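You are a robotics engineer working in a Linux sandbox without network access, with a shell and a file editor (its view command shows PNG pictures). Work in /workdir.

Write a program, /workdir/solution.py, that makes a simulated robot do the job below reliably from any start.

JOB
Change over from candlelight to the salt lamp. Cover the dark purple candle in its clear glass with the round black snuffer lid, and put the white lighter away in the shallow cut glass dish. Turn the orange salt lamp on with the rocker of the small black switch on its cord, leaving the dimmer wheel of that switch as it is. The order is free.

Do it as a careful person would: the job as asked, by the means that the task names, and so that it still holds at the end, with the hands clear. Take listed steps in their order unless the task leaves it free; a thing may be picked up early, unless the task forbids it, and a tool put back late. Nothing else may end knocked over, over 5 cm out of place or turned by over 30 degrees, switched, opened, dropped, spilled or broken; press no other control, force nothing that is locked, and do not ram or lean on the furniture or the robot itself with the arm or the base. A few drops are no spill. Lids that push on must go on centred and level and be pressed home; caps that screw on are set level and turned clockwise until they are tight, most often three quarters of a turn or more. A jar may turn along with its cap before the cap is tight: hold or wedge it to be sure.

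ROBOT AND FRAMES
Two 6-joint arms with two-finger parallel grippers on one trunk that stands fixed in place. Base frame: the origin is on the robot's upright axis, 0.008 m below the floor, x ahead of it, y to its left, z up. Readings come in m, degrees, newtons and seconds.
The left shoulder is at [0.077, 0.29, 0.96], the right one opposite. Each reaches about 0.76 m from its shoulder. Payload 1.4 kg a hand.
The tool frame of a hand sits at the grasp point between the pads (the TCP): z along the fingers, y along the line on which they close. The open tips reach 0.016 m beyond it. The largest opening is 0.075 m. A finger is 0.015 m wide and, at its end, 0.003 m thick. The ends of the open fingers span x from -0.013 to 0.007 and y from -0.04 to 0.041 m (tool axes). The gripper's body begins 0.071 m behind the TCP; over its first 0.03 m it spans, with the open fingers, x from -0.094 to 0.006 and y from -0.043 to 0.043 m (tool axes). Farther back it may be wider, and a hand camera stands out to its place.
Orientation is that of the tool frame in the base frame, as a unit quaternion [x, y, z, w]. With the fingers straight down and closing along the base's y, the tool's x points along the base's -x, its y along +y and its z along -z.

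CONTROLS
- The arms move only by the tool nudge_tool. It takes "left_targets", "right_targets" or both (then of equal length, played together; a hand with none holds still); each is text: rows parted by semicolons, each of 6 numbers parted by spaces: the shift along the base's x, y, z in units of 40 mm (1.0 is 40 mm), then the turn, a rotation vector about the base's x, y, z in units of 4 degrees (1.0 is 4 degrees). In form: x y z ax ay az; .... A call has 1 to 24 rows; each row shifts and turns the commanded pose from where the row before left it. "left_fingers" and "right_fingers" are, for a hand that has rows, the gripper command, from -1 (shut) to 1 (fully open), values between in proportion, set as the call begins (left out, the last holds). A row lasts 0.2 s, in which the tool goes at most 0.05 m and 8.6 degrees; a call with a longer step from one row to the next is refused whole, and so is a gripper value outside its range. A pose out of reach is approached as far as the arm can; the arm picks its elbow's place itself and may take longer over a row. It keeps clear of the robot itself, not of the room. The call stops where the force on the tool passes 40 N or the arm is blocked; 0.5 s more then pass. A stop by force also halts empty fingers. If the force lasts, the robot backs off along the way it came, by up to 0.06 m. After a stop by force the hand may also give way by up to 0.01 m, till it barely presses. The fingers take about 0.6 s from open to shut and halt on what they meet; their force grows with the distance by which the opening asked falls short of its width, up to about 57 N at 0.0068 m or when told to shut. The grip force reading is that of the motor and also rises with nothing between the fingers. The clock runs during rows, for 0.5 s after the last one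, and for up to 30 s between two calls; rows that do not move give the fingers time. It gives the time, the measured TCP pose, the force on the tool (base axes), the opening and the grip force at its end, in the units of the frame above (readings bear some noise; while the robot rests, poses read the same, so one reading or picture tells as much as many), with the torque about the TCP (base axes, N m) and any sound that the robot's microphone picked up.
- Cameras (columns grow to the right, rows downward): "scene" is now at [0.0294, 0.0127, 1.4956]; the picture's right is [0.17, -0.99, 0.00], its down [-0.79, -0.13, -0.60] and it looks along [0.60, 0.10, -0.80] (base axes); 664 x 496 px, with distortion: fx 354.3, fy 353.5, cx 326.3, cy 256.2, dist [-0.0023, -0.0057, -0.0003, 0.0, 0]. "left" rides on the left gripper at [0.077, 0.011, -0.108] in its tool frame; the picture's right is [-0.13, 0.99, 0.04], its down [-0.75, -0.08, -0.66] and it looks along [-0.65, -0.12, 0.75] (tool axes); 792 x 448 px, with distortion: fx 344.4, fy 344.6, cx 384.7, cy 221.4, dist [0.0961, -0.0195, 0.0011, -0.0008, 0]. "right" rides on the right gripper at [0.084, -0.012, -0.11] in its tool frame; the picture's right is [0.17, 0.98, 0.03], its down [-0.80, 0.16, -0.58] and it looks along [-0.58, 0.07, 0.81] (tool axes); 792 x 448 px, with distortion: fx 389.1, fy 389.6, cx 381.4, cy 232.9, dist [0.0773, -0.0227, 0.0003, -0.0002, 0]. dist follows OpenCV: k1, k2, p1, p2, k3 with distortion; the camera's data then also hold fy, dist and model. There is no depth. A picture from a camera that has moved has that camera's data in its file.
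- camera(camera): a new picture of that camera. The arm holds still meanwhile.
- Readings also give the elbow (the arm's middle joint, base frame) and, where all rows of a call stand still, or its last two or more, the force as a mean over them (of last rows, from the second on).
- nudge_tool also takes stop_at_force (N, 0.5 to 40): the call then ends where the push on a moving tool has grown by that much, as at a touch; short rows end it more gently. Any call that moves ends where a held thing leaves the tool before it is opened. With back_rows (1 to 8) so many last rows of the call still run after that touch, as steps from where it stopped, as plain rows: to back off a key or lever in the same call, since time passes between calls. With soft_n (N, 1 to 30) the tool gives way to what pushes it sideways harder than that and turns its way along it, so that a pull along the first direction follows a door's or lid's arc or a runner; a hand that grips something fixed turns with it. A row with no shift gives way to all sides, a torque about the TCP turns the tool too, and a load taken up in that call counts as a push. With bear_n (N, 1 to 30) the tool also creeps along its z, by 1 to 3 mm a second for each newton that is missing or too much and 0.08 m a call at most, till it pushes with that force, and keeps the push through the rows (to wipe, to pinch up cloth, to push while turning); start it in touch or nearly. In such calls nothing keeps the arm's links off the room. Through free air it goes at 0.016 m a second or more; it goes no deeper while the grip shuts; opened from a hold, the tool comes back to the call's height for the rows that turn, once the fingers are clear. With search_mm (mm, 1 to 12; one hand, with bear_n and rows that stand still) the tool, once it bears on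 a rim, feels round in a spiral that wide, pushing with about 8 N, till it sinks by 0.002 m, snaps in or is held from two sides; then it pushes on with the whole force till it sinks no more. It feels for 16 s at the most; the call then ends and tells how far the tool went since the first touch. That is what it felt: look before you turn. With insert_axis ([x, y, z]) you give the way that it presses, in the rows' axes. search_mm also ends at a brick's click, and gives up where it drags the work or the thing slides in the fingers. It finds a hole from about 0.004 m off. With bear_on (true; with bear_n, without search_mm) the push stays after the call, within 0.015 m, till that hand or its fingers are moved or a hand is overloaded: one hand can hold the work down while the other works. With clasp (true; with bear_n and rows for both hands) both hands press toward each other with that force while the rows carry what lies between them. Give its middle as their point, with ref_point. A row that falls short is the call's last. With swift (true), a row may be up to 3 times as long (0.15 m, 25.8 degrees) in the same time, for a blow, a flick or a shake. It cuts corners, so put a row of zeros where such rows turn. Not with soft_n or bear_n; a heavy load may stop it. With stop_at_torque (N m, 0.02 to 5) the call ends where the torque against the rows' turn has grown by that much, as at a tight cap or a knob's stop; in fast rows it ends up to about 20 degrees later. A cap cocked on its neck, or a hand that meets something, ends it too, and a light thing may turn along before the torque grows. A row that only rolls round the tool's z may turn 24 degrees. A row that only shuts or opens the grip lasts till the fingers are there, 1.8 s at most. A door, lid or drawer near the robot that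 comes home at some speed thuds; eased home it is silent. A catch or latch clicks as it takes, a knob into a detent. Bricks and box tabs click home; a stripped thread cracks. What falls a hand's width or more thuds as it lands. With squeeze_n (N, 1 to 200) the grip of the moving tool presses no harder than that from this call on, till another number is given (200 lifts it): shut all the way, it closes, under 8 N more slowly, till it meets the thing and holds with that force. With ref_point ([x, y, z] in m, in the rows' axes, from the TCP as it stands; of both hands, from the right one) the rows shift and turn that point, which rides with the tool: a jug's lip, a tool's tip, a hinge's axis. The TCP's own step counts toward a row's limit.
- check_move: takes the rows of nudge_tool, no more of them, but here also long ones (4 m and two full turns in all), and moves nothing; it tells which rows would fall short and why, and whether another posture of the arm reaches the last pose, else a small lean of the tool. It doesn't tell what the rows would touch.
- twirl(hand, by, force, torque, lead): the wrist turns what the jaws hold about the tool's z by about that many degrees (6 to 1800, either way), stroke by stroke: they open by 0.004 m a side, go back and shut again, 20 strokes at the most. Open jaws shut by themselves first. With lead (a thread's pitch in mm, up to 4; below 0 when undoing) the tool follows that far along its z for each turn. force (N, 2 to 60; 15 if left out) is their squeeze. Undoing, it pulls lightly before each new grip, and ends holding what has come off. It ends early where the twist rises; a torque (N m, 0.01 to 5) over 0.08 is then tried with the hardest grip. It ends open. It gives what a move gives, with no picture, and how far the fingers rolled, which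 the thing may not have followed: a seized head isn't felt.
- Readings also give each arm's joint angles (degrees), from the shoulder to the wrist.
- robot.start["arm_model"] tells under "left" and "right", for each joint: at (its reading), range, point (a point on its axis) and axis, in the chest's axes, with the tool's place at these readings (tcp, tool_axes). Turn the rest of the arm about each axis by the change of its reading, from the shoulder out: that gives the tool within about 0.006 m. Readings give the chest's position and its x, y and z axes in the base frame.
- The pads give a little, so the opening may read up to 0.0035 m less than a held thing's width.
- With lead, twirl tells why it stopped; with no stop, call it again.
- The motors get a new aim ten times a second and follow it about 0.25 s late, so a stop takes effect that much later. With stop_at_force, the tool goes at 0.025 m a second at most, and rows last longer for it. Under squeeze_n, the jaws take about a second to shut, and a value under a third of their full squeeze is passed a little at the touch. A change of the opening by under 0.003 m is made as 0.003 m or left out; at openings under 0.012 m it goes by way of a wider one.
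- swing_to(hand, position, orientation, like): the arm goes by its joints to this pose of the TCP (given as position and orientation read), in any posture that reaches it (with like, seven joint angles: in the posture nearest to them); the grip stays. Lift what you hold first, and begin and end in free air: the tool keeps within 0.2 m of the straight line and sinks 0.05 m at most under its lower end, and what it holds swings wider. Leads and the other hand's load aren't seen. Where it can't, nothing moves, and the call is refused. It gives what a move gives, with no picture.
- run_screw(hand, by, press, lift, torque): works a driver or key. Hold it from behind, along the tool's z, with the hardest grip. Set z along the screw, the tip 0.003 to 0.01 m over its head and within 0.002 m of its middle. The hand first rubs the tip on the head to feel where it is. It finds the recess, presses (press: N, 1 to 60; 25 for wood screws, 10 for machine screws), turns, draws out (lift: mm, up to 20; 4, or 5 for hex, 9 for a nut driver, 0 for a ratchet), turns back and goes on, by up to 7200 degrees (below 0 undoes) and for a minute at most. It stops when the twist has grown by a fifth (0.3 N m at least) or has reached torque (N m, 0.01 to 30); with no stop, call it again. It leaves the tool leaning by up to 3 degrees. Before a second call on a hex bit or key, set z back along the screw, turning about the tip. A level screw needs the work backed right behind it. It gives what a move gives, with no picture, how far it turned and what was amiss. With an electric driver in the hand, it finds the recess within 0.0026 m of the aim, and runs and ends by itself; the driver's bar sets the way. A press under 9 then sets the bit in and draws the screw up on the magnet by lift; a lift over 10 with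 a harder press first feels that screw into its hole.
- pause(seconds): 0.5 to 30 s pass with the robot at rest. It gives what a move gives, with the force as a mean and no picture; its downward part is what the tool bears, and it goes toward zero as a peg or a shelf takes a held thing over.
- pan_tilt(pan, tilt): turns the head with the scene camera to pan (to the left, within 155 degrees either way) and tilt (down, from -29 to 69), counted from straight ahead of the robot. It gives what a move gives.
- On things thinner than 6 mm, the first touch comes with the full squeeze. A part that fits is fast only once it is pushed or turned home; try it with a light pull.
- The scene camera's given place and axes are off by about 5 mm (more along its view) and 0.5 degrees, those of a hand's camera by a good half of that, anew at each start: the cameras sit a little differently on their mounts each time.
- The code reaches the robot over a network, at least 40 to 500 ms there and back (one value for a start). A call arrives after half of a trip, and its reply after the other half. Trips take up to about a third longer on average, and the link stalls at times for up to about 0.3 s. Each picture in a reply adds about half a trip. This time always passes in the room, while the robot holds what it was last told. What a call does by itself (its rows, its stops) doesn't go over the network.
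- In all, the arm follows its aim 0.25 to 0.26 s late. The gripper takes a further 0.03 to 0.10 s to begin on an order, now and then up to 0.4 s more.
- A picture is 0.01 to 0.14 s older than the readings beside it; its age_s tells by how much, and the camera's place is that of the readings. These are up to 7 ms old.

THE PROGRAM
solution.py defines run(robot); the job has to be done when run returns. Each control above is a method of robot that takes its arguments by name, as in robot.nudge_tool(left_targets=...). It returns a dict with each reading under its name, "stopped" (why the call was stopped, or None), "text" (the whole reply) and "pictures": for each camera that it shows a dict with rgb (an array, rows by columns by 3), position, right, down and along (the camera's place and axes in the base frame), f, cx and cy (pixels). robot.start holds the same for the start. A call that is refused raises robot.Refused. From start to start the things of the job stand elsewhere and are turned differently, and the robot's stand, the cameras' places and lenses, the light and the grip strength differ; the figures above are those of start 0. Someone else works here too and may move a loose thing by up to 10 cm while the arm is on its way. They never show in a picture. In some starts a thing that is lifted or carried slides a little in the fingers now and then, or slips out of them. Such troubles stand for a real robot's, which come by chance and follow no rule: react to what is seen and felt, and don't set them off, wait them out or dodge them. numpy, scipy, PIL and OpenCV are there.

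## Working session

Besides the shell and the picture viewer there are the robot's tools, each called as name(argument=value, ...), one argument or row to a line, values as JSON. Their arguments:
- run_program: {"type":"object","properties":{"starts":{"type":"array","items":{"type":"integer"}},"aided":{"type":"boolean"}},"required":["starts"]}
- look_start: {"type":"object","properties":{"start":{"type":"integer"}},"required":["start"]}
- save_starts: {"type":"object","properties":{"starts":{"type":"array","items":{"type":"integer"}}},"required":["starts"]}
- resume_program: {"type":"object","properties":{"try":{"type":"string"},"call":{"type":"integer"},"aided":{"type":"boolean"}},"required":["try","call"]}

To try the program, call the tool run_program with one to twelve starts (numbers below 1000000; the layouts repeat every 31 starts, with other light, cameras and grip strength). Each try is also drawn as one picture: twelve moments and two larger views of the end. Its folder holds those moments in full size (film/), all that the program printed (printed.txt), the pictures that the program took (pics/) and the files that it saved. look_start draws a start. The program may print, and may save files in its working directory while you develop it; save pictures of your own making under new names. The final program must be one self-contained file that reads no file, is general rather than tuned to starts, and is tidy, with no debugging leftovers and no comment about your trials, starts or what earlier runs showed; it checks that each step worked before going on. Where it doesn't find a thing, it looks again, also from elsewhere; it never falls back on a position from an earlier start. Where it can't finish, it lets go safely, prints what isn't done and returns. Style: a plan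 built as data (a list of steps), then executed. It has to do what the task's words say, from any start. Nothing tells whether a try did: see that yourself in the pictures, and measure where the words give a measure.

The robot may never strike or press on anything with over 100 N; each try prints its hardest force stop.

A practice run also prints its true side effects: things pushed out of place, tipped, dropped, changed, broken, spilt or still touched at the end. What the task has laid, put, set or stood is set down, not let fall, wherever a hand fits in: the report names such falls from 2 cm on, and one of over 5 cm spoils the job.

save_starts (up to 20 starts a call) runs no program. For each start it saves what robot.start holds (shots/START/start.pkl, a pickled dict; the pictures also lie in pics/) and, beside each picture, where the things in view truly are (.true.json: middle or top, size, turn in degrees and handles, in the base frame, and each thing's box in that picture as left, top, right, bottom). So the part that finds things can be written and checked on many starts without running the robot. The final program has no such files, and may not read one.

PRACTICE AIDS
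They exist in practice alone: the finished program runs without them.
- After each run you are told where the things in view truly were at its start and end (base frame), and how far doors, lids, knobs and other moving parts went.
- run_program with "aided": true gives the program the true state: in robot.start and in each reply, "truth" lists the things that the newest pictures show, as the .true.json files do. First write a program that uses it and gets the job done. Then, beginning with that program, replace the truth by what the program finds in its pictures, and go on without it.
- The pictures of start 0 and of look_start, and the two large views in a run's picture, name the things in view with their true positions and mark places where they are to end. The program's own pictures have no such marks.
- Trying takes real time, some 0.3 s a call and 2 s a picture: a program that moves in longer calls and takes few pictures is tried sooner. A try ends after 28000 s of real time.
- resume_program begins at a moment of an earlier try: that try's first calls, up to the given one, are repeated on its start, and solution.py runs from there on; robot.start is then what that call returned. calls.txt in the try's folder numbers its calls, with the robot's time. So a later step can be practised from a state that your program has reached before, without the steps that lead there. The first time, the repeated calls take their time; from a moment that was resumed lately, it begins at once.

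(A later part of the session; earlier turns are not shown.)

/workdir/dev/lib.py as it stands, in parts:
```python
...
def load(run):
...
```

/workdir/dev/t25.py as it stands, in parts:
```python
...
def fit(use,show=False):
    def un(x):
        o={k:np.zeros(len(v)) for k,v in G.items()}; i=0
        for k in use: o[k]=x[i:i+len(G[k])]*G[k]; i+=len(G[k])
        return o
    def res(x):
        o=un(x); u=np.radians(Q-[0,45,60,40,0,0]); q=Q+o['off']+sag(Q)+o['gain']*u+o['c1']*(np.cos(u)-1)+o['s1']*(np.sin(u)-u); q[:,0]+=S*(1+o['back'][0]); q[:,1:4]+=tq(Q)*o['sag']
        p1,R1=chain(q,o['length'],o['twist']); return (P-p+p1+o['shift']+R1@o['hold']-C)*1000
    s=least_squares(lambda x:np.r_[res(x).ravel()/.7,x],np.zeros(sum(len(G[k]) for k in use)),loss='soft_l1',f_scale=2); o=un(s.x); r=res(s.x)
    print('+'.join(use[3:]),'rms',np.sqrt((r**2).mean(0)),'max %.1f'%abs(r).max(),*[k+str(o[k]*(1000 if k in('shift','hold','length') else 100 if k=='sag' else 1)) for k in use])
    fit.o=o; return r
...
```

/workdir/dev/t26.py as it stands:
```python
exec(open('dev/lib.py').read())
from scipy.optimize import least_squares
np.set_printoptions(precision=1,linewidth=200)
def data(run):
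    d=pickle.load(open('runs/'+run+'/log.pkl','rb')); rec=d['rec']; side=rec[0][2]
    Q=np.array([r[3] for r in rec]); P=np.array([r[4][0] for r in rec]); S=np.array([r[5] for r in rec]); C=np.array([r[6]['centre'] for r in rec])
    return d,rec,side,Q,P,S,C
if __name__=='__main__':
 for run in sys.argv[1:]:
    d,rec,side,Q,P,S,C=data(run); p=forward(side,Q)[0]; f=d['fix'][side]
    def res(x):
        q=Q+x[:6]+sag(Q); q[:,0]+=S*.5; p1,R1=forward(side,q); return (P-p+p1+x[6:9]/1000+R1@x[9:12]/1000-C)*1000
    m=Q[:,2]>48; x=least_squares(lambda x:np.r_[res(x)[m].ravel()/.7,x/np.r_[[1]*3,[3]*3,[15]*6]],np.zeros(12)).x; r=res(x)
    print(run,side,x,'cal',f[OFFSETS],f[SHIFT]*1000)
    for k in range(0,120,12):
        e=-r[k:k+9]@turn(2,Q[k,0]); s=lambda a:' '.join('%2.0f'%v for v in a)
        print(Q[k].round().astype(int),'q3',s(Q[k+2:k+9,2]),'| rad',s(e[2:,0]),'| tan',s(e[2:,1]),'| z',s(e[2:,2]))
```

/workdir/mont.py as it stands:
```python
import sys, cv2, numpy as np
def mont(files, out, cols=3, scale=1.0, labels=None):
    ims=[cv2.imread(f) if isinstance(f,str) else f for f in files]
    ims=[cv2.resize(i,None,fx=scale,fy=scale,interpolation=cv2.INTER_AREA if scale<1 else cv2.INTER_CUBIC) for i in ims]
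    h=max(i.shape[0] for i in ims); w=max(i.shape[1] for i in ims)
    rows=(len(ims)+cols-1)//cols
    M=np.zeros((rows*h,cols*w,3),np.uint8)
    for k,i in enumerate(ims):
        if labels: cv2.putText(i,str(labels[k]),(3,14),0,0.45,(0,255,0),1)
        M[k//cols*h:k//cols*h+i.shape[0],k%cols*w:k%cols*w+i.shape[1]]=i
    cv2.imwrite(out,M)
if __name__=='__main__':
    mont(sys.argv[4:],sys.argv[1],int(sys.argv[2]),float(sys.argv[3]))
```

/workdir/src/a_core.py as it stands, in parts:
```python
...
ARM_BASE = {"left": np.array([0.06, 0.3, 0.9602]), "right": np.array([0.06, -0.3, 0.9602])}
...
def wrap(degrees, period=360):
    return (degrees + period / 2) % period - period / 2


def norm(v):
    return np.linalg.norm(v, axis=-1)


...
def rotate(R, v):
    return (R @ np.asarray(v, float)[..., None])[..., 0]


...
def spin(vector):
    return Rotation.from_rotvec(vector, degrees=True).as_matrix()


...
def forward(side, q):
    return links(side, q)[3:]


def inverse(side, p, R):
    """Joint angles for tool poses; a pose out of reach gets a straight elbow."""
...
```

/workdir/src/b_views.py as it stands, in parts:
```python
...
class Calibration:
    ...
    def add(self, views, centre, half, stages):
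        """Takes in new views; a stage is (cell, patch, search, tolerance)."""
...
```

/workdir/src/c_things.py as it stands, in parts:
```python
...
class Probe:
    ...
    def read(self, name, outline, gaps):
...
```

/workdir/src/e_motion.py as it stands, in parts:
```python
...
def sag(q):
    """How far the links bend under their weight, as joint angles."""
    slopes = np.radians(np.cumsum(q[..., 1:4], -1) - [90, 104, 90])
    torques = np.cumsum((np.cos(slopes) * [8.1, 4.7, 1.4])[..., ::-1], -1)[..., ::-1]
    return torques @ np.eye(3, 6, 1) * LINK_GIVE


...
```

```bash
cd /workdir && cat > dev/t27.py <<'E'
exec(open('dev/t26.py').read().split('if __name')[0])
for run,ks in(('025_start4',(72,108,36)),('025_start17',(108,))):
    d,rec,side,Q,P,S,C=data(run); L=d['log']
    for k0 in ks:
      for k in list(range(k0,k0+9,2))+[k0+10]:
        r=L[rec[k][0]]; aim=inverse(side,*rec[k][7])
        print(r[side+'_joint angles'],'aim',aim[:4],'read-fk',(P[k]-forward(side,Q[k])[0])*1000,'true-read',(C[k]-P[k])*1000,rec[k][6]['yaw'],rec[k][6]['tilt'],'F',r[side+'_force'])
      print()
print(L[rec[116][0]]['text'][:600])
E
python3 dev/t27.py
```

```text
[15.7, 41.6, 0.0, 63.6, 31.8, 135.6, -0.4] aim [15.4 42.  63.7 31.6] read-fk [-0.1 -0.5 -0. ] true-read [ 9.3 -6.4 -5.2] -169.0 38 F [2.9, 1.6, 1.2]
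[15.7, 50.7, 0.0, 45.4, 40.7, 135.6, -0.4] aim [15.4 51.9 43.7 41.6] read-fk [ 0.2 -0.4 -0.4] true-read [ 8.6 -6.9 -5.9] -169.0 38 F [-9.1, -2.8, -3.4]
[15.4, 55.8, 0.0, 35.2, 45.9, 135.7, -0.5] aim [15.4 56.9 33.7 46.6] read-fk [-0.2  0.3 -0.4] true-read [11.5 -3.8 -7.2] -169.0 38 F [-6.5, -2.1, -2.0]
[15.2, 59.4, 0.0, 27.9, 49.5, 135.7, -0.5] aim [15.4 60.4 26.7 50.1] read-fk [-0.2  0.3 -0.2] true-read [13.4 -1.1 -7.3] -169.0 38 F [-6.4, -2.0, -1.6]
[15.2, 62.2, 0.0, 22.7, 51.9, 135.8, -0.5] aim [15.4 63.4 20.7 53.1] read-fk [-0.1  0.  -0.3] true-read [15.4  1.6 -8.2] -169.0 38 F [-4.9, -2.3, -1.2]
[15.5, 58.2, 0.0, 33.2, 47.2, 135.7, -0.5] aim [15.5 56.9 33.7 46.6] read-fk [ 0.  -0.1  0.3] true-read [12.  -2.8 -8.1] -169.0 37 F [8.8, 3.2, 1.0]

[12.1, 51.0, 0.0, 63.8, 1.3, 48.1, 69.4] aim [12.1 51.2 63.7  0.8] read-fk [ 0.3 -0.3 -0.2] true-read [-0.7 10.   4. ] -179.0 74 F [-2.8, -0.4, -0.3]
[12.1, 60.7, 0.0, 44.1, 10.5, 48.1, 69.3] aim [12.1 61.1 43.7 10.8] read-fk [ 0.2 -0.1 -0.3] true-read [-0.8  9.4  4.3] -179.0 74 F [-15.7, -3.0, -1.6]
[11.8, 65.3, 0.0, 34.9, 15.0, 48.1, 69.3] aim [12.1 66.1 33.7 15.8] read-fk [ 0.1  0.2 -0.4] true-read [ 0.7 13.3  2.8] -179.0 74 F [-8.9, -2.1, -1.1]
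[11.9, 68.5, 0.0, 28.4, 18.2, 48.1, 69.3] aim [12.2 69.6 26.7 19.3] read-fk [-0.1 -0.  -0.8] true-read [ 1.9 17.5  2. ] -178.0 74 F [-8.1, -2.8, -0.7]
[12.0, 70.9, 0.0, 23.7, 20.5, 48.1, 69.3] aim [12.2 72.6 20.7 22.3] read-fk [ 0.3 -0.4 -0.2] true-read [ 2.6 19.3  1.8] -178.0 75 F [-6.4, -1.9, -0.7]
[12.3, 67.1, 0.0, 34.3, 15.6, 48.2, 69.6] aim [12.4 66.1 33.7 15.8] read-fk [-0.2  0.6 -0.3] true-read [ 0.4 14.4  2. ] -178.0 74 F [3.5, 1.2, -0.8]

[25.5, 55.8, 0.0, 64.3, 66.7, 48.4, -0.9] aim [25.4 56.7 63.8 67.5] read-fk [-0.4  0.1 -0.8] true-read [ -7.2  12.8 -11.6] -121.0 53 F [0.6, 0.8, 1.7]
[25.5, 65.4, 0.0, 45.3, 76.3, 48.4, -1.0] aim [25.4 66.6 43.8 77.5] read-fk [ 0.2 -0.1 -0.7] true-read [ -8.3  12.4 -11.9] -121.0 53 F [-8.2, -3.1, 0.8]
[25.3, 70.6, 0.0, 35.0, 81.2, 48.4, -1.0] aim [25.4 71.6 33.8 82.5] read-fk [ 0.1 -0.3 -0.4] true-read [ -6.5  15.  -13.1] -121.0 53 F [0.5, 0.5, -0.7]
[25.1, 74.9, 0.0, 26.5, 85.9, 48.5, -1.4] aim [25.4 75.1 26.8 86. ] read-fk [-0.2 -0.2 -0.6] true-read [ -5.1  17.9 -12.7] -121.0 53 F [-7.0, -2.1, -0.4]
[25.0, 77.6, 0.0, 21.3, 88.3, 48.5, -1.3] aim [25.4 78.1 20.8 89. ] read-fk [0.2 0.2 0.4] true-read [ -4.4  19.  -13.5] -121.0 53 F [-3.9, -2.3, -0.8]
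[25.5, 72.5, 0.0, 33.9, 82.2, 48.4, -1.4] aim [25.6 71.6 33.8 82.5] read-fk [ 0.1 -0.4 -0.4] true-read [ -6.5  15.5 -13.3] -121.0 54 F [7.6, 3.2, 0.0]

[-1.9, 46.1, 0.0, 65.6, 45.2, 60.7, 87.5] aim [ 1.5 47.1 64.7 45.8] read-fk [ 0.2 -0.1  0. ] true-read [ 2.4 -5.  -7. ] -123.0 68 F [-0.6, -0.2, 0.5]
[-1.7, 55.0, 0.0, 48.0, 54.4, 60.7, 87.7] aim [ 1.5 57.  44.7 55.8] read-fk [-0.1 -0.  -0.5] true-read [ 1.1 -6.  -7.5] -122.0 68 F [-7.6, -0.7, -1.4]
[-1.8, 59.2, 0.0, 39.6, 58.5, 60.7, 87.7] aim [ 1.5 62.  34.7 60.8] read-fk [-0.3 -0.4 -0.6] true-read [ 1.2 -5.9 -8.7] -122.0 68 F [-7.9, -1.0, -1.3]
[-2.1, 63.4, 0.0, 31.3, 62.6, 60.7, 87.7] aim [ 1.8 65.5 27.7 64.3] read-fk [-0.1  0.2 -0.5] true-read [  3.4 -10.8 -12.7] -122.0 68 F [-8.6, 0.2, -1.0]
[-2.1, 66.8, 0.0, 24.6, 65.9, 60.7, 87.8] aim [ 1.8 68.5 21.7 67.3] read-fk [0.1 0.4 0.2] true-read [  4.2 -15.1 -14.5] -122.0 67 F [-9.6, -0.2, -1.6]
[-1.6, 62.5, 0.0, 36.1, 60.4, 60.7, 87.8] aim [ 1.6 62.  34.7 60.8] read-fk [0.1 0.2 0.2] true-read [  1.2  -9.6 -11. ] -120.0 67 F [8.7, 0.7, 0.0]

t: 279.4
left_position: [0.6478, 0.2021, 0.9355]
left_orientation: [-0.635, 0.706, -0.311, -0.029]
left_force: [-9.6, -0.2, -1.6]
left_ft_torque: [-0.04, -0.06, -0.02]
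left_opening: 0.0159
left_gripper_force: 55.1
left_joint angles: [-2.1, 66.8, 0.0, 24.6, 65.9, 60.7, 87.8]
left_elbow: [0.322, 0.3102, 1.0638]
right_position: [0.2766, -0.3184, 1.0217]
right_orientation: [0.045, 0.996, -0.008, 0.076]
right_force: [1.9, -0.1, -1.7]
right_ft_torque: [-0.07, -0.03, -0.06]
right_opening: 0.075
right_gripper_force: 0.1
right_joint angles: [-4.5, -9.5, 0.0, 102.9, 77.9, 90.6, 0.5]
right_elbow: [0.036,
```

```bash
cd /workdir && cat > dev/t28.py <<'E'
exec(open('dev/t26.py').read().split('if __name')[0])
def jac(side,q):
    p,R=forward(side,q[:,None]+np.r_[np.zeros((1,6)),np.eye(6)*.01]); dR=R[:,1:]@np.swapaxes(R[:,:1],2,3)
    return np.swapaxes(np.concatenate([p[:,1:]-p[:,:1],dR[...,[2,0,1],[1,2,0]]],2),1,2)/.01
G=dict(off=[2,2,2,3,3,.01],t=[.02]*3,lim=[5],om=[2]*3,gam=[2]*5,gam3=[2]*3,M=[.03]*9,back=[1],mix=[1],sag=[.5])
def fit(runs,use):
    D=[data(r) for r,_ in runs]; side=D[0][2]; Q,P,S,C=(np.concatenate([d[i] for d in D]) for i in(3,4,5,6)); seg=[];n=0
    for d,(_,cuts) in zip(D,runs): seg+=list(n+np.searchsorted(cuts,np.arange(len(d[3])),'right')); n+=len(cuts)+1
    G['hold']=[.02]*(3*n); use=['off','t','back','hold']+use; p=forward(side,Q)[0]; J=jac(side,Q); Ji=np.linalg.inv(J)
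    def un(x):
        o={k:np.zeros(len(v)) for k,v in G.items()}; i=0
        for k in use: o[k]=x[i:i+len(G[k])]*G[k]; i+=len(G[k])
        return o
    def res(x):
        o=un(x); q=Q+o['off']+sag(Q)*(1+o['sag']); q[:,0]+=S*(1+o['back']); p1,R1=forward(side,q); rel=p-ARM_BASE[side]
        w=o['t']+np.cross(np.radians(o['om']),rel)+J[:,:3,:5]@o['gam']+J[:,:3,:3]@o['gam3']+rel@o['M'].reshape(3,3).T
        s=np.minimum(1,(11.5+o['lim'])/(norm(rotate(Ji[:,:,:3],w))+1e-9)) if 'lim' in use else np.ones(len(Q))
        return (P-p+p1+s[:,None]*w+rotate(R1,o['hold'].reshape(-1,3)[seg])-C)*1000
    x0=np.zeros(sum(len(G[k]) for k in use)); x0[6]=-.5
    s=least_squares(lambda x:np.r_[res(x).ravel()/.7,x],x0,loss='soft_l1',f_scale=2); o=un(s.x); r=res(s.x)
    print('rms',np.sqrt((r**2).mean(0)).round(2).tolist(),'max %.1f'%abs(r).max(),*[k+str(o[k]*(1000 if k in('t','M') else 1)) for k in use if k!='hold']); return r
if __name__=='__main__':
  for runs in([('024_start4',[]),('025_start4',[])],[('025_start17',[])]):
    for u in([],['lim'],['lim','om'],['lim','gam3'],['lim','gam'],['lim','M']): r=fit(runs,u)
  print(norm(r).round().astype(int).reshape(10,12))
E
python3 dev/t28.py
```

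```text
rms [1.6, 2.44, 1.03] max 8.9 off[-0.1 -0.8  0.1 -2.8  1.3 -0. ] t[-10.   -3.   -1.1] back[-0.6]
rms [1.67, 1.65, 1.03] max 7.0 off[ 0.  -0.5 -0.3 -2.6  1.3  0. ] t[-11.1  -4.6  -0.3] back[-0.2] lim[2.3]
rms [1.15, 1.22, 0.7] max 5.5 off[ 0.6 -0.5 -0.2 -2.6  1.2 -0. ] t[-11.   -3.7  -0.9] back[-0.4] lim[1.1] om[-0.1 -0.2 -0.7]
rms [1.2, 1.12, 0.98] max 5.6 off[ 0.6 -0.8  0.4 -2.6  1.2 -0. ] t[-11.5  -3.5  -0.8] back[-0.4] lim[-0.3] gam3[-0.7  0.3 -0.7]
rms [1.18, 1.06, 0.98] max 6.7 off[ 0.8 -1.1  0.9 -2.8  0.6  0. ] t[-11.4  -3.4  -0.7] back[-0.5] lim[-1.] gam[-1.   0.5 -1.2  0.2  0.8]
rms [1.16, 1.08, 0.69] max 5.3 off[ 0.6 -0.4 -0.3 -2.4  1.2  0. ] t[-9.5 -3.4 -1.8] back[-0.5] lim[0.6] M[ -3.2  12.6  -3.9 -13.2  -0.5   0.5   6.   -0.8   2. ]
rms [2.15, 2.48, 2.36] max 6.8 off[ 0.1  0.4 -1.3 -2.5  0.3 -0. ] t[-14.1  -2.7  -0. ] back[-0.6]
rms [1.98, 2.41, 2.4] max 7.5 off[ 0.   0.5 -1.2 -2.6  0.3  0. ] t[-15.1  -2.    1.6] back[-0.5] lim[6.8]
rms [0.88, 1.31, 0.94] max 5.6 off[-0.3  0.5  0.1 -2.7  0.5 -0. ] t[-10.6  -1.7   0.1] back[-0.2] lim[-3.3] om[-0.  -1.2  0.3]
rms [2.08, 1.84, 2.53] max 7.7 off[-0.9 -0.2 -0.1 -2.5  0.7 -0. ] t[-15.4  -3.7   1.7] back[-0.5] lim[1.2] gam3[ 1.1  0.8 -1.3]
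rms [1.98, 1.9, 2.39] max 7.4 off[-1.2 -0.9  1.7 -3.8  1.6  0. ] t[-15.5  -3.5   1.6] back[-0.6] lim[1.2] gam[ 1.4  1.6 -3.2  1.3 -1.3]
rms [0.8, 1.26, 0.91] max 5.3 off[-0.3  0.8 -0.1 -2.7  0.5  0. ] t[-11.6  -0.7  -0. ] back[-0.2] lim[-3.1] M[  0.5  -6.4 -23.4   1.8  -1.3   1.5  23.9  -1.5   0.5]
[[1 2 1 2 1 1 0 2 4 2 1 1]
 [1 1 1 1 1 1 1 0 3 2 2 1]
 [0 1 1 0 1 1 1 0 1 0 1 1]
 [2 1 1 1 1 0 1 2 5 1 1 1]
 [1 1 1 1 1 1 1 1 1 2 1 2]
 [5 1 1 1 0 1 1 1 4 1 0 2]
 [1 0 1 0 1 1 2 2 4 3 1 1]
 [1 2 1 1 0 1 1 0 1 1 1 1]
 [0 1 1 1 1 2 2 2 3 2 2 1]
 [3 2 2 2 2 2 3 4 6 4 3 0]]
```

```bash
cd /workdir && cat > dev/t29.py <<'E'
exec(open('dev/t28.py').read().split('G=dict')[0])
G=dict(off=[2,2,2,3,3,.01],t=[.02]*3,om=[2]*3,lim=[5],back=[1],soft=[1],sag=[.5],part=[.5])
def fit(runs,mode,use=[]):
    D=[data(r) for r in runs]; side=D[0][2]; Q,P,S,C=(np.concatenate([d[i] for d in D]) for i in(3,4,5,6)); seg=np.concatenate([[i]*len(d[3]) for i,d in enumerate(D)])
    G['hold']=[.02]*(3*len(D)); use=['off','t','om','lim','back','hold']+use; p=forward(side,Q)[0]; Ji0=np.linalg.inv(jac(side,Q))
    def un(x):
        o={k:np.zeros(len(v)) for k,v in G.items()}; i=0
        for k in use: o[k]=x[i:i+len(G[k])]*G[k]; i+=len(G[k])
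        return o
    def res(x):
        o=un(x); q=Q+o['off']+sag(Q)*(1+o['sag']); q[:,0]+=S*(1+o['back']); om=np.radians(o['om']); lim=10+o['lim']
        w=np.c_[o['t']+np.cross(om,p-ARM_BASE[side]),np.tile(om,(len(Q),1))]; N=(lambda v:abs(v).max(1)) if 'max' in mode else norm
        Ji=np.linalg.inv(jac(side,q)) if 'Jq' in mode else Ji0
        dq=rotate(Ji,w); need=N(dq)+1e-9
        if 'ik' in mode: pp,RR=forward(side,Q); dq=wrap(inverse(side,pp+w[:,:3],spin(o['om'])@RR)-Q); need=N(dq)+1e-9
        s=np.minimum(1,lim/need)[:,None]
        if 'true' in mode:
            for _ in range(3): dq=.5*s*dq+.5*(lambda e:e*np.minimum(1,lim/N(e))[:,None])(rotate(np.linalg.inv(jac(side,Q+s*dq)),w)); s=1
        if 'lin' in mode: p1,R1=forward(side,q); p1=p1+s*w[:,:3]
        else: p1,R1=forward(side,q+s*dq)
        return (P-p+p1+rotate(R1,o['hold'].reshape(-1,3)[seg])-C)*1000
    x0=np.zeros(sum(len(G[k]) for k in use)); x0[6]=-.5
    s=least_squares(lambda x:np.r_[res(x).ravel()/.7,x],x0,loss='soft_l1',f_scale=2,max_nfev=30); o=un(s.x); r=res(s.x)
    print(mode,'%.0f'%s.cost,np.sqrt((r**2).mean(0)).round(2).tolist(),'max %.1f'%abs(r).max(),*[k+str(o[k]*(1000 if k in('t','M') else 1)) for k in use if k!='hold']); return r,Q
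if __name__=='__main__':
  for runs in(['024_start4','025_start4'],['025_start17']):
    for m in('lin','lin max','fk','fk max','ik','ik max','true','true max'): r=fit(runs,m)
E
python3 dev/t29.py
```

```text
lin 344 [0.94, 1.09, 0.69] max 5.8 off[ 0.8 -0.5 -0.1 -2.6  1.3  0. ] t[-10.8  -3.7  -0.5] om[-0.1 -0.3 -1. ] lim[2.8] back[-0.6]
lin max 343 [0.93, 1.09, 0.69] max 5.8 off[ 0.8 -0.5 -0.1 -2.6  1.3  0. ] t[-10.8  -3.6  -0.5] om[-0.1 -0.3 -1. ] lim[0.4] back[-0.6]
fk 345 [0.93, 1.04, 0.73] max 5.7 off[ 0.7 -0.5 -0.  -2.8  1.4 -0. ] t[-10.6  -3.6   0.5] om[-0.1 -0.2 -1. ] lim[0.7] back[-0.7]
fk max 341 [0.92, 1.04, 0.73] max 5.7 off[ 0.7 -0.5 -0.  -2.8  1.4  0. ] t[-10.6  -3.6   0.5] om[-0.1 -0.2 -1. ] lim[-1.3] back[-0.7]
ik 275 [0.73, 0.89, 0.68] max 3.1 off[ 1.  -0.4 -0.1 -2.7  1.4  0. ] t[-10.8  -3.3  -0.7] om[-0.  -0.4 -1.2] lim[0.] back[-0.5]
ik max 273 [0.72, 0.89, 0.68] max 3.1 off[ 1.  -0.4 -0.1 -2.6  1.4  0. ] t[-10.8  -3.2  -0.7] om[-0.  -0.4 -1.2] lim[-2.] back[-0.5]
true 311 [0.79, 0.93, 0.74] max 3.4 off[ 0.9 -0.5 -0.1 -2.6  1.4  0. ] t[-10.9  -3.3  -1.2] om[-0.  -0.3 -1.1] lim[-0.4] back[-0.5]
true max 312 [0.79, 0.94, 0.74] max 3.5 off[ 0.9 -0.5 -0.1 -2.6  1.4  0. ] t[-10.8  -3.2  -1.3] om[-0.  -0.3 -1.1] lim[-2.3] back[-0.5]
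lin 169 [0.71, 0.76, 0.78] max 4.7 off[-1.4  0.6  0.2 -2.6  0.4  0. ] t[-10.1  -1.7   0.3] om[-0.1 -1.4  1.4] lim[3.5] back[-0.3]
lin max 168 [0.71, 0.76, 0.79] max 4.7 off[-1.3  0.6  0.2 -2.6  0.4  0. ] t[-10.1  -1.7   0.3] om[-0.1 -1.4  1.3] lim[0.5] back[-0.3]
fk 177 [0.71, 0.76, 0.82] max 4.3 off[-1.2  0.5  0.4 -2.7  0.4  0. ] t[-9.3 -1.5  0.7] om[-0.  -1.4  1.1] lim[1.5] back[-0.3]
fk max 175 [0.7, 0.75, 0.82] max 4.4 off[-1.2  0.5  0.4 -2.7  0.4  0. ] t[-9.3 -1.5  0.8] om[-0.  -1.4  1.1] lim[-1.1] back[-0.3]
ik 165 [0.66, 0.79, 0.76] max 4.9 off[-1.5  0.5  0.4 -2.7  0.4  0. ] t[-10.2  -1.9   0.1] om[-0.1 -1.3  1.5] lim[0.1] back[-0.3]
ik max 159 [0.64, 0.78, 0.75] max 4.9 off[-1.5  0.5  0.4 -2.7  0.4 -0. ] t[-10.2  -2.    0. ] om[-0.1 -1.3  1.5] lim[-2.3] back[-0.3]
true 189 [0.81, 0.81, 0.76] max 5.0 off[-1.3  0.3  0.6 -2.7  0.4 -0. ] t[-10.3  -2.   -0. ] om[-0.  -1.3  1.3] lim[-0.8] back[-0.3]
true max 187 [0.8, 0.8, 0.77] max 5.0 off[-1.3  0.3  0.6 -2.7  0.4  0. ] t[-10.3  -2.1  -0.1] om[-0.  -1.3  1.3] lim[-3.] back[-0.3]
```

```bash
cd /workdir && cat > dev/t30.py <<'E'
exec(open('dev/lib.py').read()); np.set_printoptions(precision=1)
for side,dl,t,om in(('right',[1,-.4,-.1,-2.65,1.4,1.7],[-10.8,-3.2,-.7],[0,-.4,-1.2]),('left',[-1.5,.5,.4,-2.7,.4,1.],[-10.2,-2,0],[-.1,-1.3,1.5])):
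    sg=1 if side=='left' else -1
    for x in(.25,.35,.45,.52):
        out=[]
        for y in(0,.15,.3):
            for z in(.78,.95):
                p=np.array([x,sg*y,z]); q=inverse(side,p,np.diag([-1.,1,-1])); p1=forward(side,q+dl+sag(q))[0]
                out.append('%-18s'%str(((p1-forward(side,q)[0]+np.cross(np.radians(om),p-ARM_BASE[side]))*1000+t).round().astype(int)))
        print(x,*out)
for r in sorted(glob.glob('runs/0[012]*/log.pkl')):
    try: d=pickle.load(open(r,'rb')); n=int(r.split('start')[1].split('/')[0])
    except Exception: continue
    if isinstance(d,dict) and 'fix' in d and n not in globals().setdefault('seen',set()) and d['survey']:
        seen.add(n); print(r[5:-8],*['%s %s %s'%(s[0],d['fix'][s][:6],(d['fix'][s][6:9]*1000).round()) for s in d['workers']])
E
python3 dev/t30.py
```

```text
0.25 [-5  8  0]         [-7  8  0]         [-2  7  0]         [-4  7  0]         [ 2  2 -1]         [ 0  2 -1]        
0.35 [-4  7  0]         [-5  7  0]         [-1  5  0]         [-2  5  0]         [1 1 0]            [0 1 0]           
0.45 [-3  6  0]         [-3  6  0]         [-1  4  0]         [-2  4  0]         [1 1 0]            [0 1 0]           
0.52 [-2  4  0]         [-2  4  0]         [-1  3 -1]         [-1  3  0]         [ 0  1 -1]         [0 0 0]           
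0.25 [-3 -4 -4]         [-4 -7 -4]         [-2 -3 -1]         [-3 -5 -2]         [-1 -1 -1]         [-2  0 -2]        
0.35 [-2 -4 -3]         [-3 -6 -4]         [-2 -2 -1]         [-2 -4 -2]         [-1 -1 -1]         [-2  0 -1]        
0.45 [-1 -4 -4]         [-1 -5 -2]         [-2 -2 -2]         [-1 -3 -2]         [-2 -1 -1]         [-1  0 -1]        
0.52 [ 0 -2 -2]         [-1 -3 -1]         [-1 -2 -2]         [-1 -2 -1]         [-1 -1 -2]         [-1  0 -1]        
008_start27 l [-0.1 -0.2  0.   3.1 -1.  -4.3] [6. 1. 2.]
008_start9 l [ 0.4 -0.   0.3 -0.5 -1.1 -1.8] [-5.  4.  5.] r [-0.   0.4  0.8  0.9  0.9 -0.3] [ 5. -2.  9.]
009_start20 r [ 0.2 -0.5  0.   0.   1.   1.6] [-2. -2.  2.]
009_start24 l [-0.2  1.   0.   2.   0.2  0.2] [-0.  1.  4.] r [-0.2  0.2 -0.4  3.   1.6 -3. ] [ 4. -1. -2.]
009_start30 l [ 0.1  0.4 -0.4 -0.   1.1 -5.2] [-6. -3.  5.] r [-0.6  0.7  0.9 -7.1  1.3  1.4] [-28.  -1.  11.]
009_start46 l [-0.4  0.1  0.4  2.1  1.2 -1.7] [ 5. -2.  7.] r [ 0.7 -0.1 -0.2  3.4 -1.4 -1.1] [ 6. -1.  2.]
009_start50 r [ 0.1 -0.1  0.   1.7  0.3 -1.1] [5. 1. 5.]
009_start60 l [ 0.5 -0.   0.4  1.2  0.4  2.2] [ 1. -7.  8.]
009_start79 l [ 0.2 -0.1  0.6 -3.   0.4  0.9] [-11.   0.   5.] r [ 0.   0.8 -0.7 -1.3  1.3  1.6] [-6. -3.  5.]
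021_start0 l [ 0.6  0.3 -0.2  0.5  0.  -2.2] [-3. -1. -2.] r [ 0.6  0.4  0.3 -4.1  0.1 -1. ] [-14.  -4.   2.]
021_start17 l [-0.   0.4 -0.3 -2.5  0.4  0.8] [-13.  -1.   3.] r [-0.4  0.6 -0.6 -1.2  1.4  1.5] [-9. -4.  3.]
021_start4 l [ 0.2  0.6  0.4  3.5 -0.3  1. ] [ 9. -3. -1.] r [-0.1  1.  -0.4 -2.9  1.2  1.9] [-19.  -4.   4.]
021_start7 l [ 0.2 -0.9  0.2 -2.9  1.1  0.5] [-10.  -7.   3.]
```

run_program(
  starts=[24,46],
  aided=true,
)

```text
start 24: the program ran to its end; ended at 372 s after 250 calls; force stops 0; side effects: none; picture: runs/026_start24/film.png
truly, at the start (base frame, m): candle snuffer lid middle [0.522, 0.021, 0.782], turned -99.0 degrees; glass candle middle [0.642, -0.088, 0.808], turned 39.0 degrees; lighter middle [0.719, -0.043, 0.775], turned 12.0 degrees; cut glass dish middle [0.631, 0.066, 0.78], turned -147.0 degrees; lipstick cap middle [0.434, 0.067, 0.819], turned -177.0 degrees; lipstick cap middle [0.468, 0.135, 0.819], turned -149.0 degrees; lipstick middle [0.434, 0.067, 0.802], turned -177.0 degrees; lipstick middle [0.468, 0.135, 0.802], turned -149.0 degrees; lipstick cap middle [0.534, 0.091, 0.819], turned -140.0 degrees; lipstick middle [0.534, 0.091, 0.802], turned -140.0 degrees; palette lid middle [0.58, 0.237, 0.78], turned to -0.0 degrees (shut 0.0, open 135.0); eyeshadow palette middle [0.58, 0.237, 0.773], turned -74.0 degrees; eyeshadow pot lid middle [0.671, 0.164, 0.789], turned -134.0 degrees; eyeshadow pot middle [0.671, 0.164, 0.78], turned -134.0 degrees; swatch card middle [0.658, 0.309, 0.77], turned -128.0 degrees
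truly, at the end (base frame, m): candle snuffer lid middle [0.641, -0.093, 0.859], turned -109.0 degrees; glass candle middle [0.642, -0.088, 0.808], turned 39.0 degrees; lighter middle [0.719, -0.043, 0.775], turned 12.0 degrees; cut glass dish middle [0.631, 0.066, 0.78], turned -147.0 degrees; salt lamp switch middle [0.763, -0.228, 0.784], turned to -12.0 degrees (shut -12.0, open 12.0); lighter button middle [0.757, -0.041, 0.775], slid to -0.0 (shut 0.0, open 0.004); dimmer dial middle [0.741, -0.207, 0.788], turned to 120.0 degrees (shut -120.0, open 120.0); salt lamp middle [0.833, -0.157, 0.866], turned 136.0 degrees; cord switch middle [0.752, -0.217, 0.776], turned 136.0 degrees; glass lid middle [0.8, 0.041, 0.84], turned -134.0 degrees; lipstick cap middle [0.534, 0.091, 0.819], turned -140.0 degrees; cotton swab middle [0.8, 0.04, 0.806], turned 164.0 degrees; cotton pad middle [0.8, 0.041, 0.798], turned 16.0 degrees; lipstick middle [0.534, 0.091, 0.802], turned -140.0 degrees; cotton swab middle [0.801, 0.047, 0.804], turned 164.0 degrees; glass swab bowl middle [0.8, 0.041, 0.795], turned -134.0 degrees
truly, parts that move: palette lid turns from 0 (shut) to 135 (open) degrees: -0 at the start, -0 to -0 on the way, -0 at the end; salt lamp switch turns from -12 (shut) to 12 (open) degrees: -12 at the start, -12 to -12 on the way, -12 at the end; dimmer dial turns from -120 (shut) to 120 (open) degrees: 120 at the start, 120 to 120 on the way, 120 at the end; lighter button slides from 0 (shut) to 4 (open) mm: -0 at the start, -0 to -0 on the way, -0 at the end; sliding window slides from 0 (shut) to 400 (open) mm: 0 at the start, 0 to 0 on the way, 0 at the end
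251 calls 120

start 46: the program ran to its end; ended at 103 s after 52 calls; force stops 0; side effects: none; picture: runs/026_start46/film.png
truly, at the start (base frame, m): candle snuffer lid middle [0.486, -0.073, 0.767], turned 47.0 degrees; glass candle middle [0.582, -0.113, 0.792], turned 168.0 degrees; lighter middle [0.643, -0.098, 0.76], turned -60.0 degrees; cut glass dish middle [0.555, 0.043, 0.765], turned -137.0 degrees; salt lamp switch middle [0.661, -0.263, 0.769], turned to -12.0 degrees (shut -12.0, open 12.0); lipstick cap middle [0.397, 0.024, 0.804], turned -144.0 degrees; lipstick middle [0.397, 0.024, 0.787], turned -144.0 degrees; lipstick cap middle [0.445, 0.106, 0.804], turned -174.0 degrees; lipstick cap middle [0.455, 0.038, 0.804], turned -123.0 degrees; lipstick middle [0.445, 0.106, 0.787], turned -174.0 degrees; lipstick middle [0.455, 0.038, 0.787], turned -123.0 degrees; palette lid middle [0.533, 0.233, 0.765], turned to -0.0 degrees (shut 0.0, open 135.0); dimmer dial middle [0.641, -0.239, 0.773], turned to 120.0 degrees (shut -120.0, open 120.0); eyeshadow palette middle [0.533, 0.233, 0.758], turned -65.0 degrees; cord switch middle [0.651, -0.251, 0.761], turned 129.0 degrees; lighter button middle [0.656, -0.133, 0.76], slid to -0.0 (shut 0.0, open 0.004)
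truly, at the end (base frame, m): candle snuffer lid middle [0.509, -0.005, 0.779], turned 44.0 degrees; glass candle middle [0.582, -0.113, 0.792], turned 168.0 degrees; lighter middle [0.643, -0.098, 0.76], turned -60.0 degrees; cut glass dish middle [0.555, 0.043, 0.765], turned -137.0 degrees; salt lamp switch middle [0.661, -0.263, 0.769], turned to -12.0 degrees (shut -12.0, open 12.0); lipstick cap middle [0.455, 0.038, 0.804], turned -123.0 degrees; lipstick middle [0.455, 0.038, 0.787], turned -123.0 degrees; lipstick cap middle [0.445, 0.106, 0.804], turned -174.0 degrees; lipstick cap middle [0.397, 0.024, 0.804], turned -144.0 degrees; lipstick middle [0.445, 0.106, 0.787], turned -174.0 degrees; lipstick middle [0.397, 0.024, 0.787], turned -144.0 degrees; makeup sponge middle [0.673, 0.068, 0.773]; nail polish cap middle [0.674, 0.128, 0.792], turned -153.0 degrees; eyeshadow pot lid middle [0.626, 0.176, 0.774], turned -149.0 degrees; nail polish bottle middle [0.674, 0.128, 0.772], turned -153.0 degrees; eyeshadow pot middle [0.626, 0.176, 0.765], turned -149.0 degrees
truly, parts that move: salt lamp switch turns from -12 (shut) to 12 (open) degrees: -12 at the start, -12 to -12 on the way, -12 at the end; palette lid turns from 0 (shut) to 135 (open) degrees: -0 at the start, -0 to -0 on the way, -0 at the end; dimmer dial turns from -120 (shut) to 120 (open) degrees: 120 at the start, 120 to 120 on the way, 120 at the end; lighter button slides from 0 (shut) to 4 (open) mm: -0 at the start, -0 to -0 on the way, -0 at the end; sliding window slides from 0 (shut) to 400 (open) mm: 0 at the start, 0 to 0 on the way, 0 at the end
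Traceback (most recent call last):
  File "solution.py", line 1838, in run
    arm.travel(room,s[0])
    ~~~~~~~~~~^^^^^^^^^^^
  File "solution.py", line 1047, in travel
    self.follow(self.route(room, target)[1:], pace, 1, -self.lead)
    ~~~~~~~~~~~^^^^^^^^^^^^^^^^^^^^^^^^^^^^^^^^^^^^^^^^^^^^^^^^^^^
  File "solution.py", line 1805, in g
    t=_tm.process_time(); r=f(*a,**k)
                            ~^^^^^^^^
  File "solution.py", line 975, in follow
    return self.play(np.r_[rows, np.zeros((rest, 6))])
           ~~~~~~~~~^^^^^^^^^^^^^^^^^^^^^^^^^^^^^^^^^^
  File "solution.py", line 986, in play
    raise Setback(f"the {self.side} arm was stopped: {reply['stopped']}")
<run_path>.Setback: the right arm was stopped: stopped in row 5 (right hand): the held thing left the tool; the commanded pose is now the measured one
53 calls 0
```

```bash
cd /workdir && python3 dev/t26.py 026_start24 026_start46 && cat > dev/t31.py <<'E'
exec(open('dev/t29.py').read().split('if __name')[0].replace('x0[6]=-.5','x0[6]=.3'))
for runs in(['026_start24'],['026_start46']):
    for m in('lin max','fk max','ik max','true max'): r=fit(runs,m)
E
python3 dev/t31.py
```

```text
026_start24 right [-0.4 -0.5  0.6  1.5  1.5 -0.1  9.3  0.9 -1.1  3.8 -3.4 10.8] cal [-0.   0.2  0.7  1.7  1.6 -2.8] [ 6.5 -2.7  8.4]
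[ 47  35  63 -19  21  10] q3 43 38 34 29 27 23 19 | rad  0  0 -0 -1 -1 -3 -4 | tan  3  4  3  4  4  8 10 | z -3 -3 -3 -3 -4 -5 -6
[-10  12  62  63   0 -16] q3 43 36 32 28 24 19 15 | rad -0 -0 -1 -1 -2 -3 -3 | tan  1  1  1  1  2  3  2 | z  1  1  0  0 -1 -3  1
[ 55  21  63  61 -44  80] q3 42 37 31 28 23 21 18 | rad  0  0 -0  0  0  0 -0 | tan -0 -1 -0  0 -0 -0 -1 | z -1 -1 -1 -1 -1 -1 -2
[ 18  53  62  33 -32 -65] q3 43 38 32 28 25 21 19 | rad -0 -1 -3 -4 -5 -6 -7 | tan  1  1  4  8 10 13 13 | z  0 -1 -3 -4 -6 -7 -7
[-11  15  62 -10  39   3] q3 43 38 33 29 24 20 19 | rad -3 -3 -3 -3 -4 -5 -6 | tan -0 -0  0 -1  1  2  2 | z  3  3  2  2 -0 -2 -3
[ 56  51  64  60  32 -50] q3 43 38 33 29 24 21 19 | rad -2 -3 -3 -4 -6 -8 -9 | tan -3 -3 -3 -2  3  8  8 | z -3 -4 -3 -3 -4 -4 -5
[ 11  13  63   2 -40 -86] q3 43 37 30 26 22 19 19 | rad  0 -0 -1 -1 -1 -2 -2 | tan  1  2  2  2  3  3  3 | z  1  1 -0 -0 -3 -4 -4
[32 15 62 63 42 86] q3 41 36 30 25 19 16 14 | rad -0  0 -1 -1 -4 -3 -3 | tan  0  1  0  0  3  2  1 | z -1 -1 -2 -3 -5 -5 -5
[ 59  46  62  13 -43  44] q3 42 37 31 26 22 17 17 | rad  1 -0 -1 -1 -1 -3 -3 | tan -2 -1 -2 -2 -2 -2 -2 | z -2 -2 -2 -3 -3 -4 -4
[  3  42  62  38  39 -21] q3 42 37 32 28 25 22 20 | rad -2 -3 -5 -8 -10 -10 -12 | tan -1 -1  3  5  9 11 11 | z  3  3 -1 -2 -3 -4 -4Traceback (most recent call last):
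  File "/workdir/dev/t26.py", line 10, in <module>
    d,rec,side,Q,P,S,C=data(run); p=forward(side,Q)[0]; f=d['fix'][side]
                       ~~~~^^^^^
  File "/workdir/dev/t26.py", line 5, in data
    d=pickle.load(open('runs/'+run+'/log.pkl','rb')); rec=d['rec']; side=rec[0][2]
                                                                         ~~~^^^
IndexError: list index out of range
python3.13: can't open file '/workdir/dev/t31.py': [Errno 2] No such file or directory
```

```bash
cd /workdir && cat > dev/t31.py <<'E'
s=open('dev/t29.py').read().split('if __name')[0].replace('x0[6]=-.5','x0[6]=.3')
s=s.replace("        if 'lin' in mode:","""        if 'rev' in mode:
            qt=Q.copy()
            for _ in range(10):
                pp,RR=forward(side,qt); T=spin(o['om']); e=wrap(inverse(side,ARM_BASE[side]+(pp-ARM_BASE[side]-o['t'])@T,T.T@RR)-qt); qt=.3*qt+.7*(Q-e*np.minimum(1,lim/N(e))[:,None])
            dq=qt-Q; s=1
        if 'lin' in mode:""").replace("res(x).ravel()/.7","res(x)[Q[:,2]>22].ravel()/.7").replace("r=res(s.x)","r=res(s.x)[Q[:,2]>22]; fit.r=res(s.x)")
exec(s)
for runs in(['026_start24'],):
    for m in('lin max','fk max','rev max','true max','ik max'): r=fit(runs,m)
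print(norm(fit.r).round().astype(int).reshape(10,12)[:,:9].tolist())
for runs in(['025_start17'],['024_start4','025_start4']):
    for m in('rev max','ik max'): r=fit(runs,m)
E
python3 dev/t31.py
```

```text
lin max 170 [0.86, 0.93, 0.74] max 3.2 off[ 0.8  0.7 -0.4  2.5  1.6 -0. ] t[11.3 -1.1 -4.4] om[-0.1 -1.2 -1.1] lim[-2.7] back[-0.7]
fk max 151 [0.77, 0.9, 0.71] max 3.0 off[ 1.   0.6 -0.1  2.4  1.6 -0. ] t[11.  -0.7 -3.7] om[-0.1 -1.2 -1.4] lim[-1.1] back[-0.7]
rev max 191 [0.96, 0.98, 0.78] max 3.5 off[ 0.9  0.7 -0.7  2.7  1.5 -0. ] t[11.2 -1.6 -5.1] om[-0.1 -1.2 -1.2] lim[-1.9] back[-0.7]
true max 267 [1.27, 1.27, 0.85] max 5.5 off[ 0.3  0.9 -1.2  2.9  1.5 -0. ] t[10.3 -2.3 -5.5] om[-0.2 -1.1 -0.6] lim[-2.9] back[-0.5]
ik max 281 [1.12, 1.65, 0.9] max 8.2 off[ 0.6  0.8 -1.1  2.8  1.5 -0. ] t[10.1 -1.8 -4.7] om[-0.2 -1.  -0.9] lim[-3.1] back[-0.6]
[[1, 2, 2, 1, 2, 1, 1, 1, 6], [2, 1, 1, 1, 2, 1, 1, 3, 4], [0, 0, 0, 1, 1, 1, 1, 1, 1], [2, 2, 1, 2, 4, 2, 6, 14, 15], [1, 1, 1, 1, 1, 0, 1, 3, 4], [2, 2, 2, 2, 2, 6, 2, 9, 9], [0, 1, 1, 1, 0, 1, 1, 3, 3], [1, 1, 1, 1, 1, 1, 3, 2, 1], [2, 2, 1, 1, 1, 1, 1, 2, 2], [3, 2, 2, 5, 3, 1, 5, 9, 12]]
rev max 159 [0.61, 0.75, 0.81] max 4.8 off[-1.2  0.5  0.2 -2.6  0.4  0. ] t[-10.1  -1.6  -0.1] om[-0.  -1.3  1.2] lim[-1.3] back[-0.4]
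ik max 159 [0.64, 0.78, 0.75] max 4.9 off[-1.5  0.5  0.4 -2.7  0.4  0. ] t[-10.2  -2.    0. ] om[-0.1 -1.3  1.5] lim[-2.3] back[-0.3]
rev max 267 [0.77, 0.93, 0.62] max 3.4 off[ 0.7 -0.5 -0.1 -2.6  1.4  0. ] t[-10.8  -3.4  -0.9] om[-0.1 -0.3 -0.9] lim[-1.4] back[-0.5]
ik max 243 [0.7, 0.84, 0.64] max 2.9 off[ 1.1 -0.4 -0.  -2.6  1.4  0. ] t[-10.7  -3.2  -0.8] om[-0.  -0.4 -1.3] lim[-2.] back[-0.6]
```

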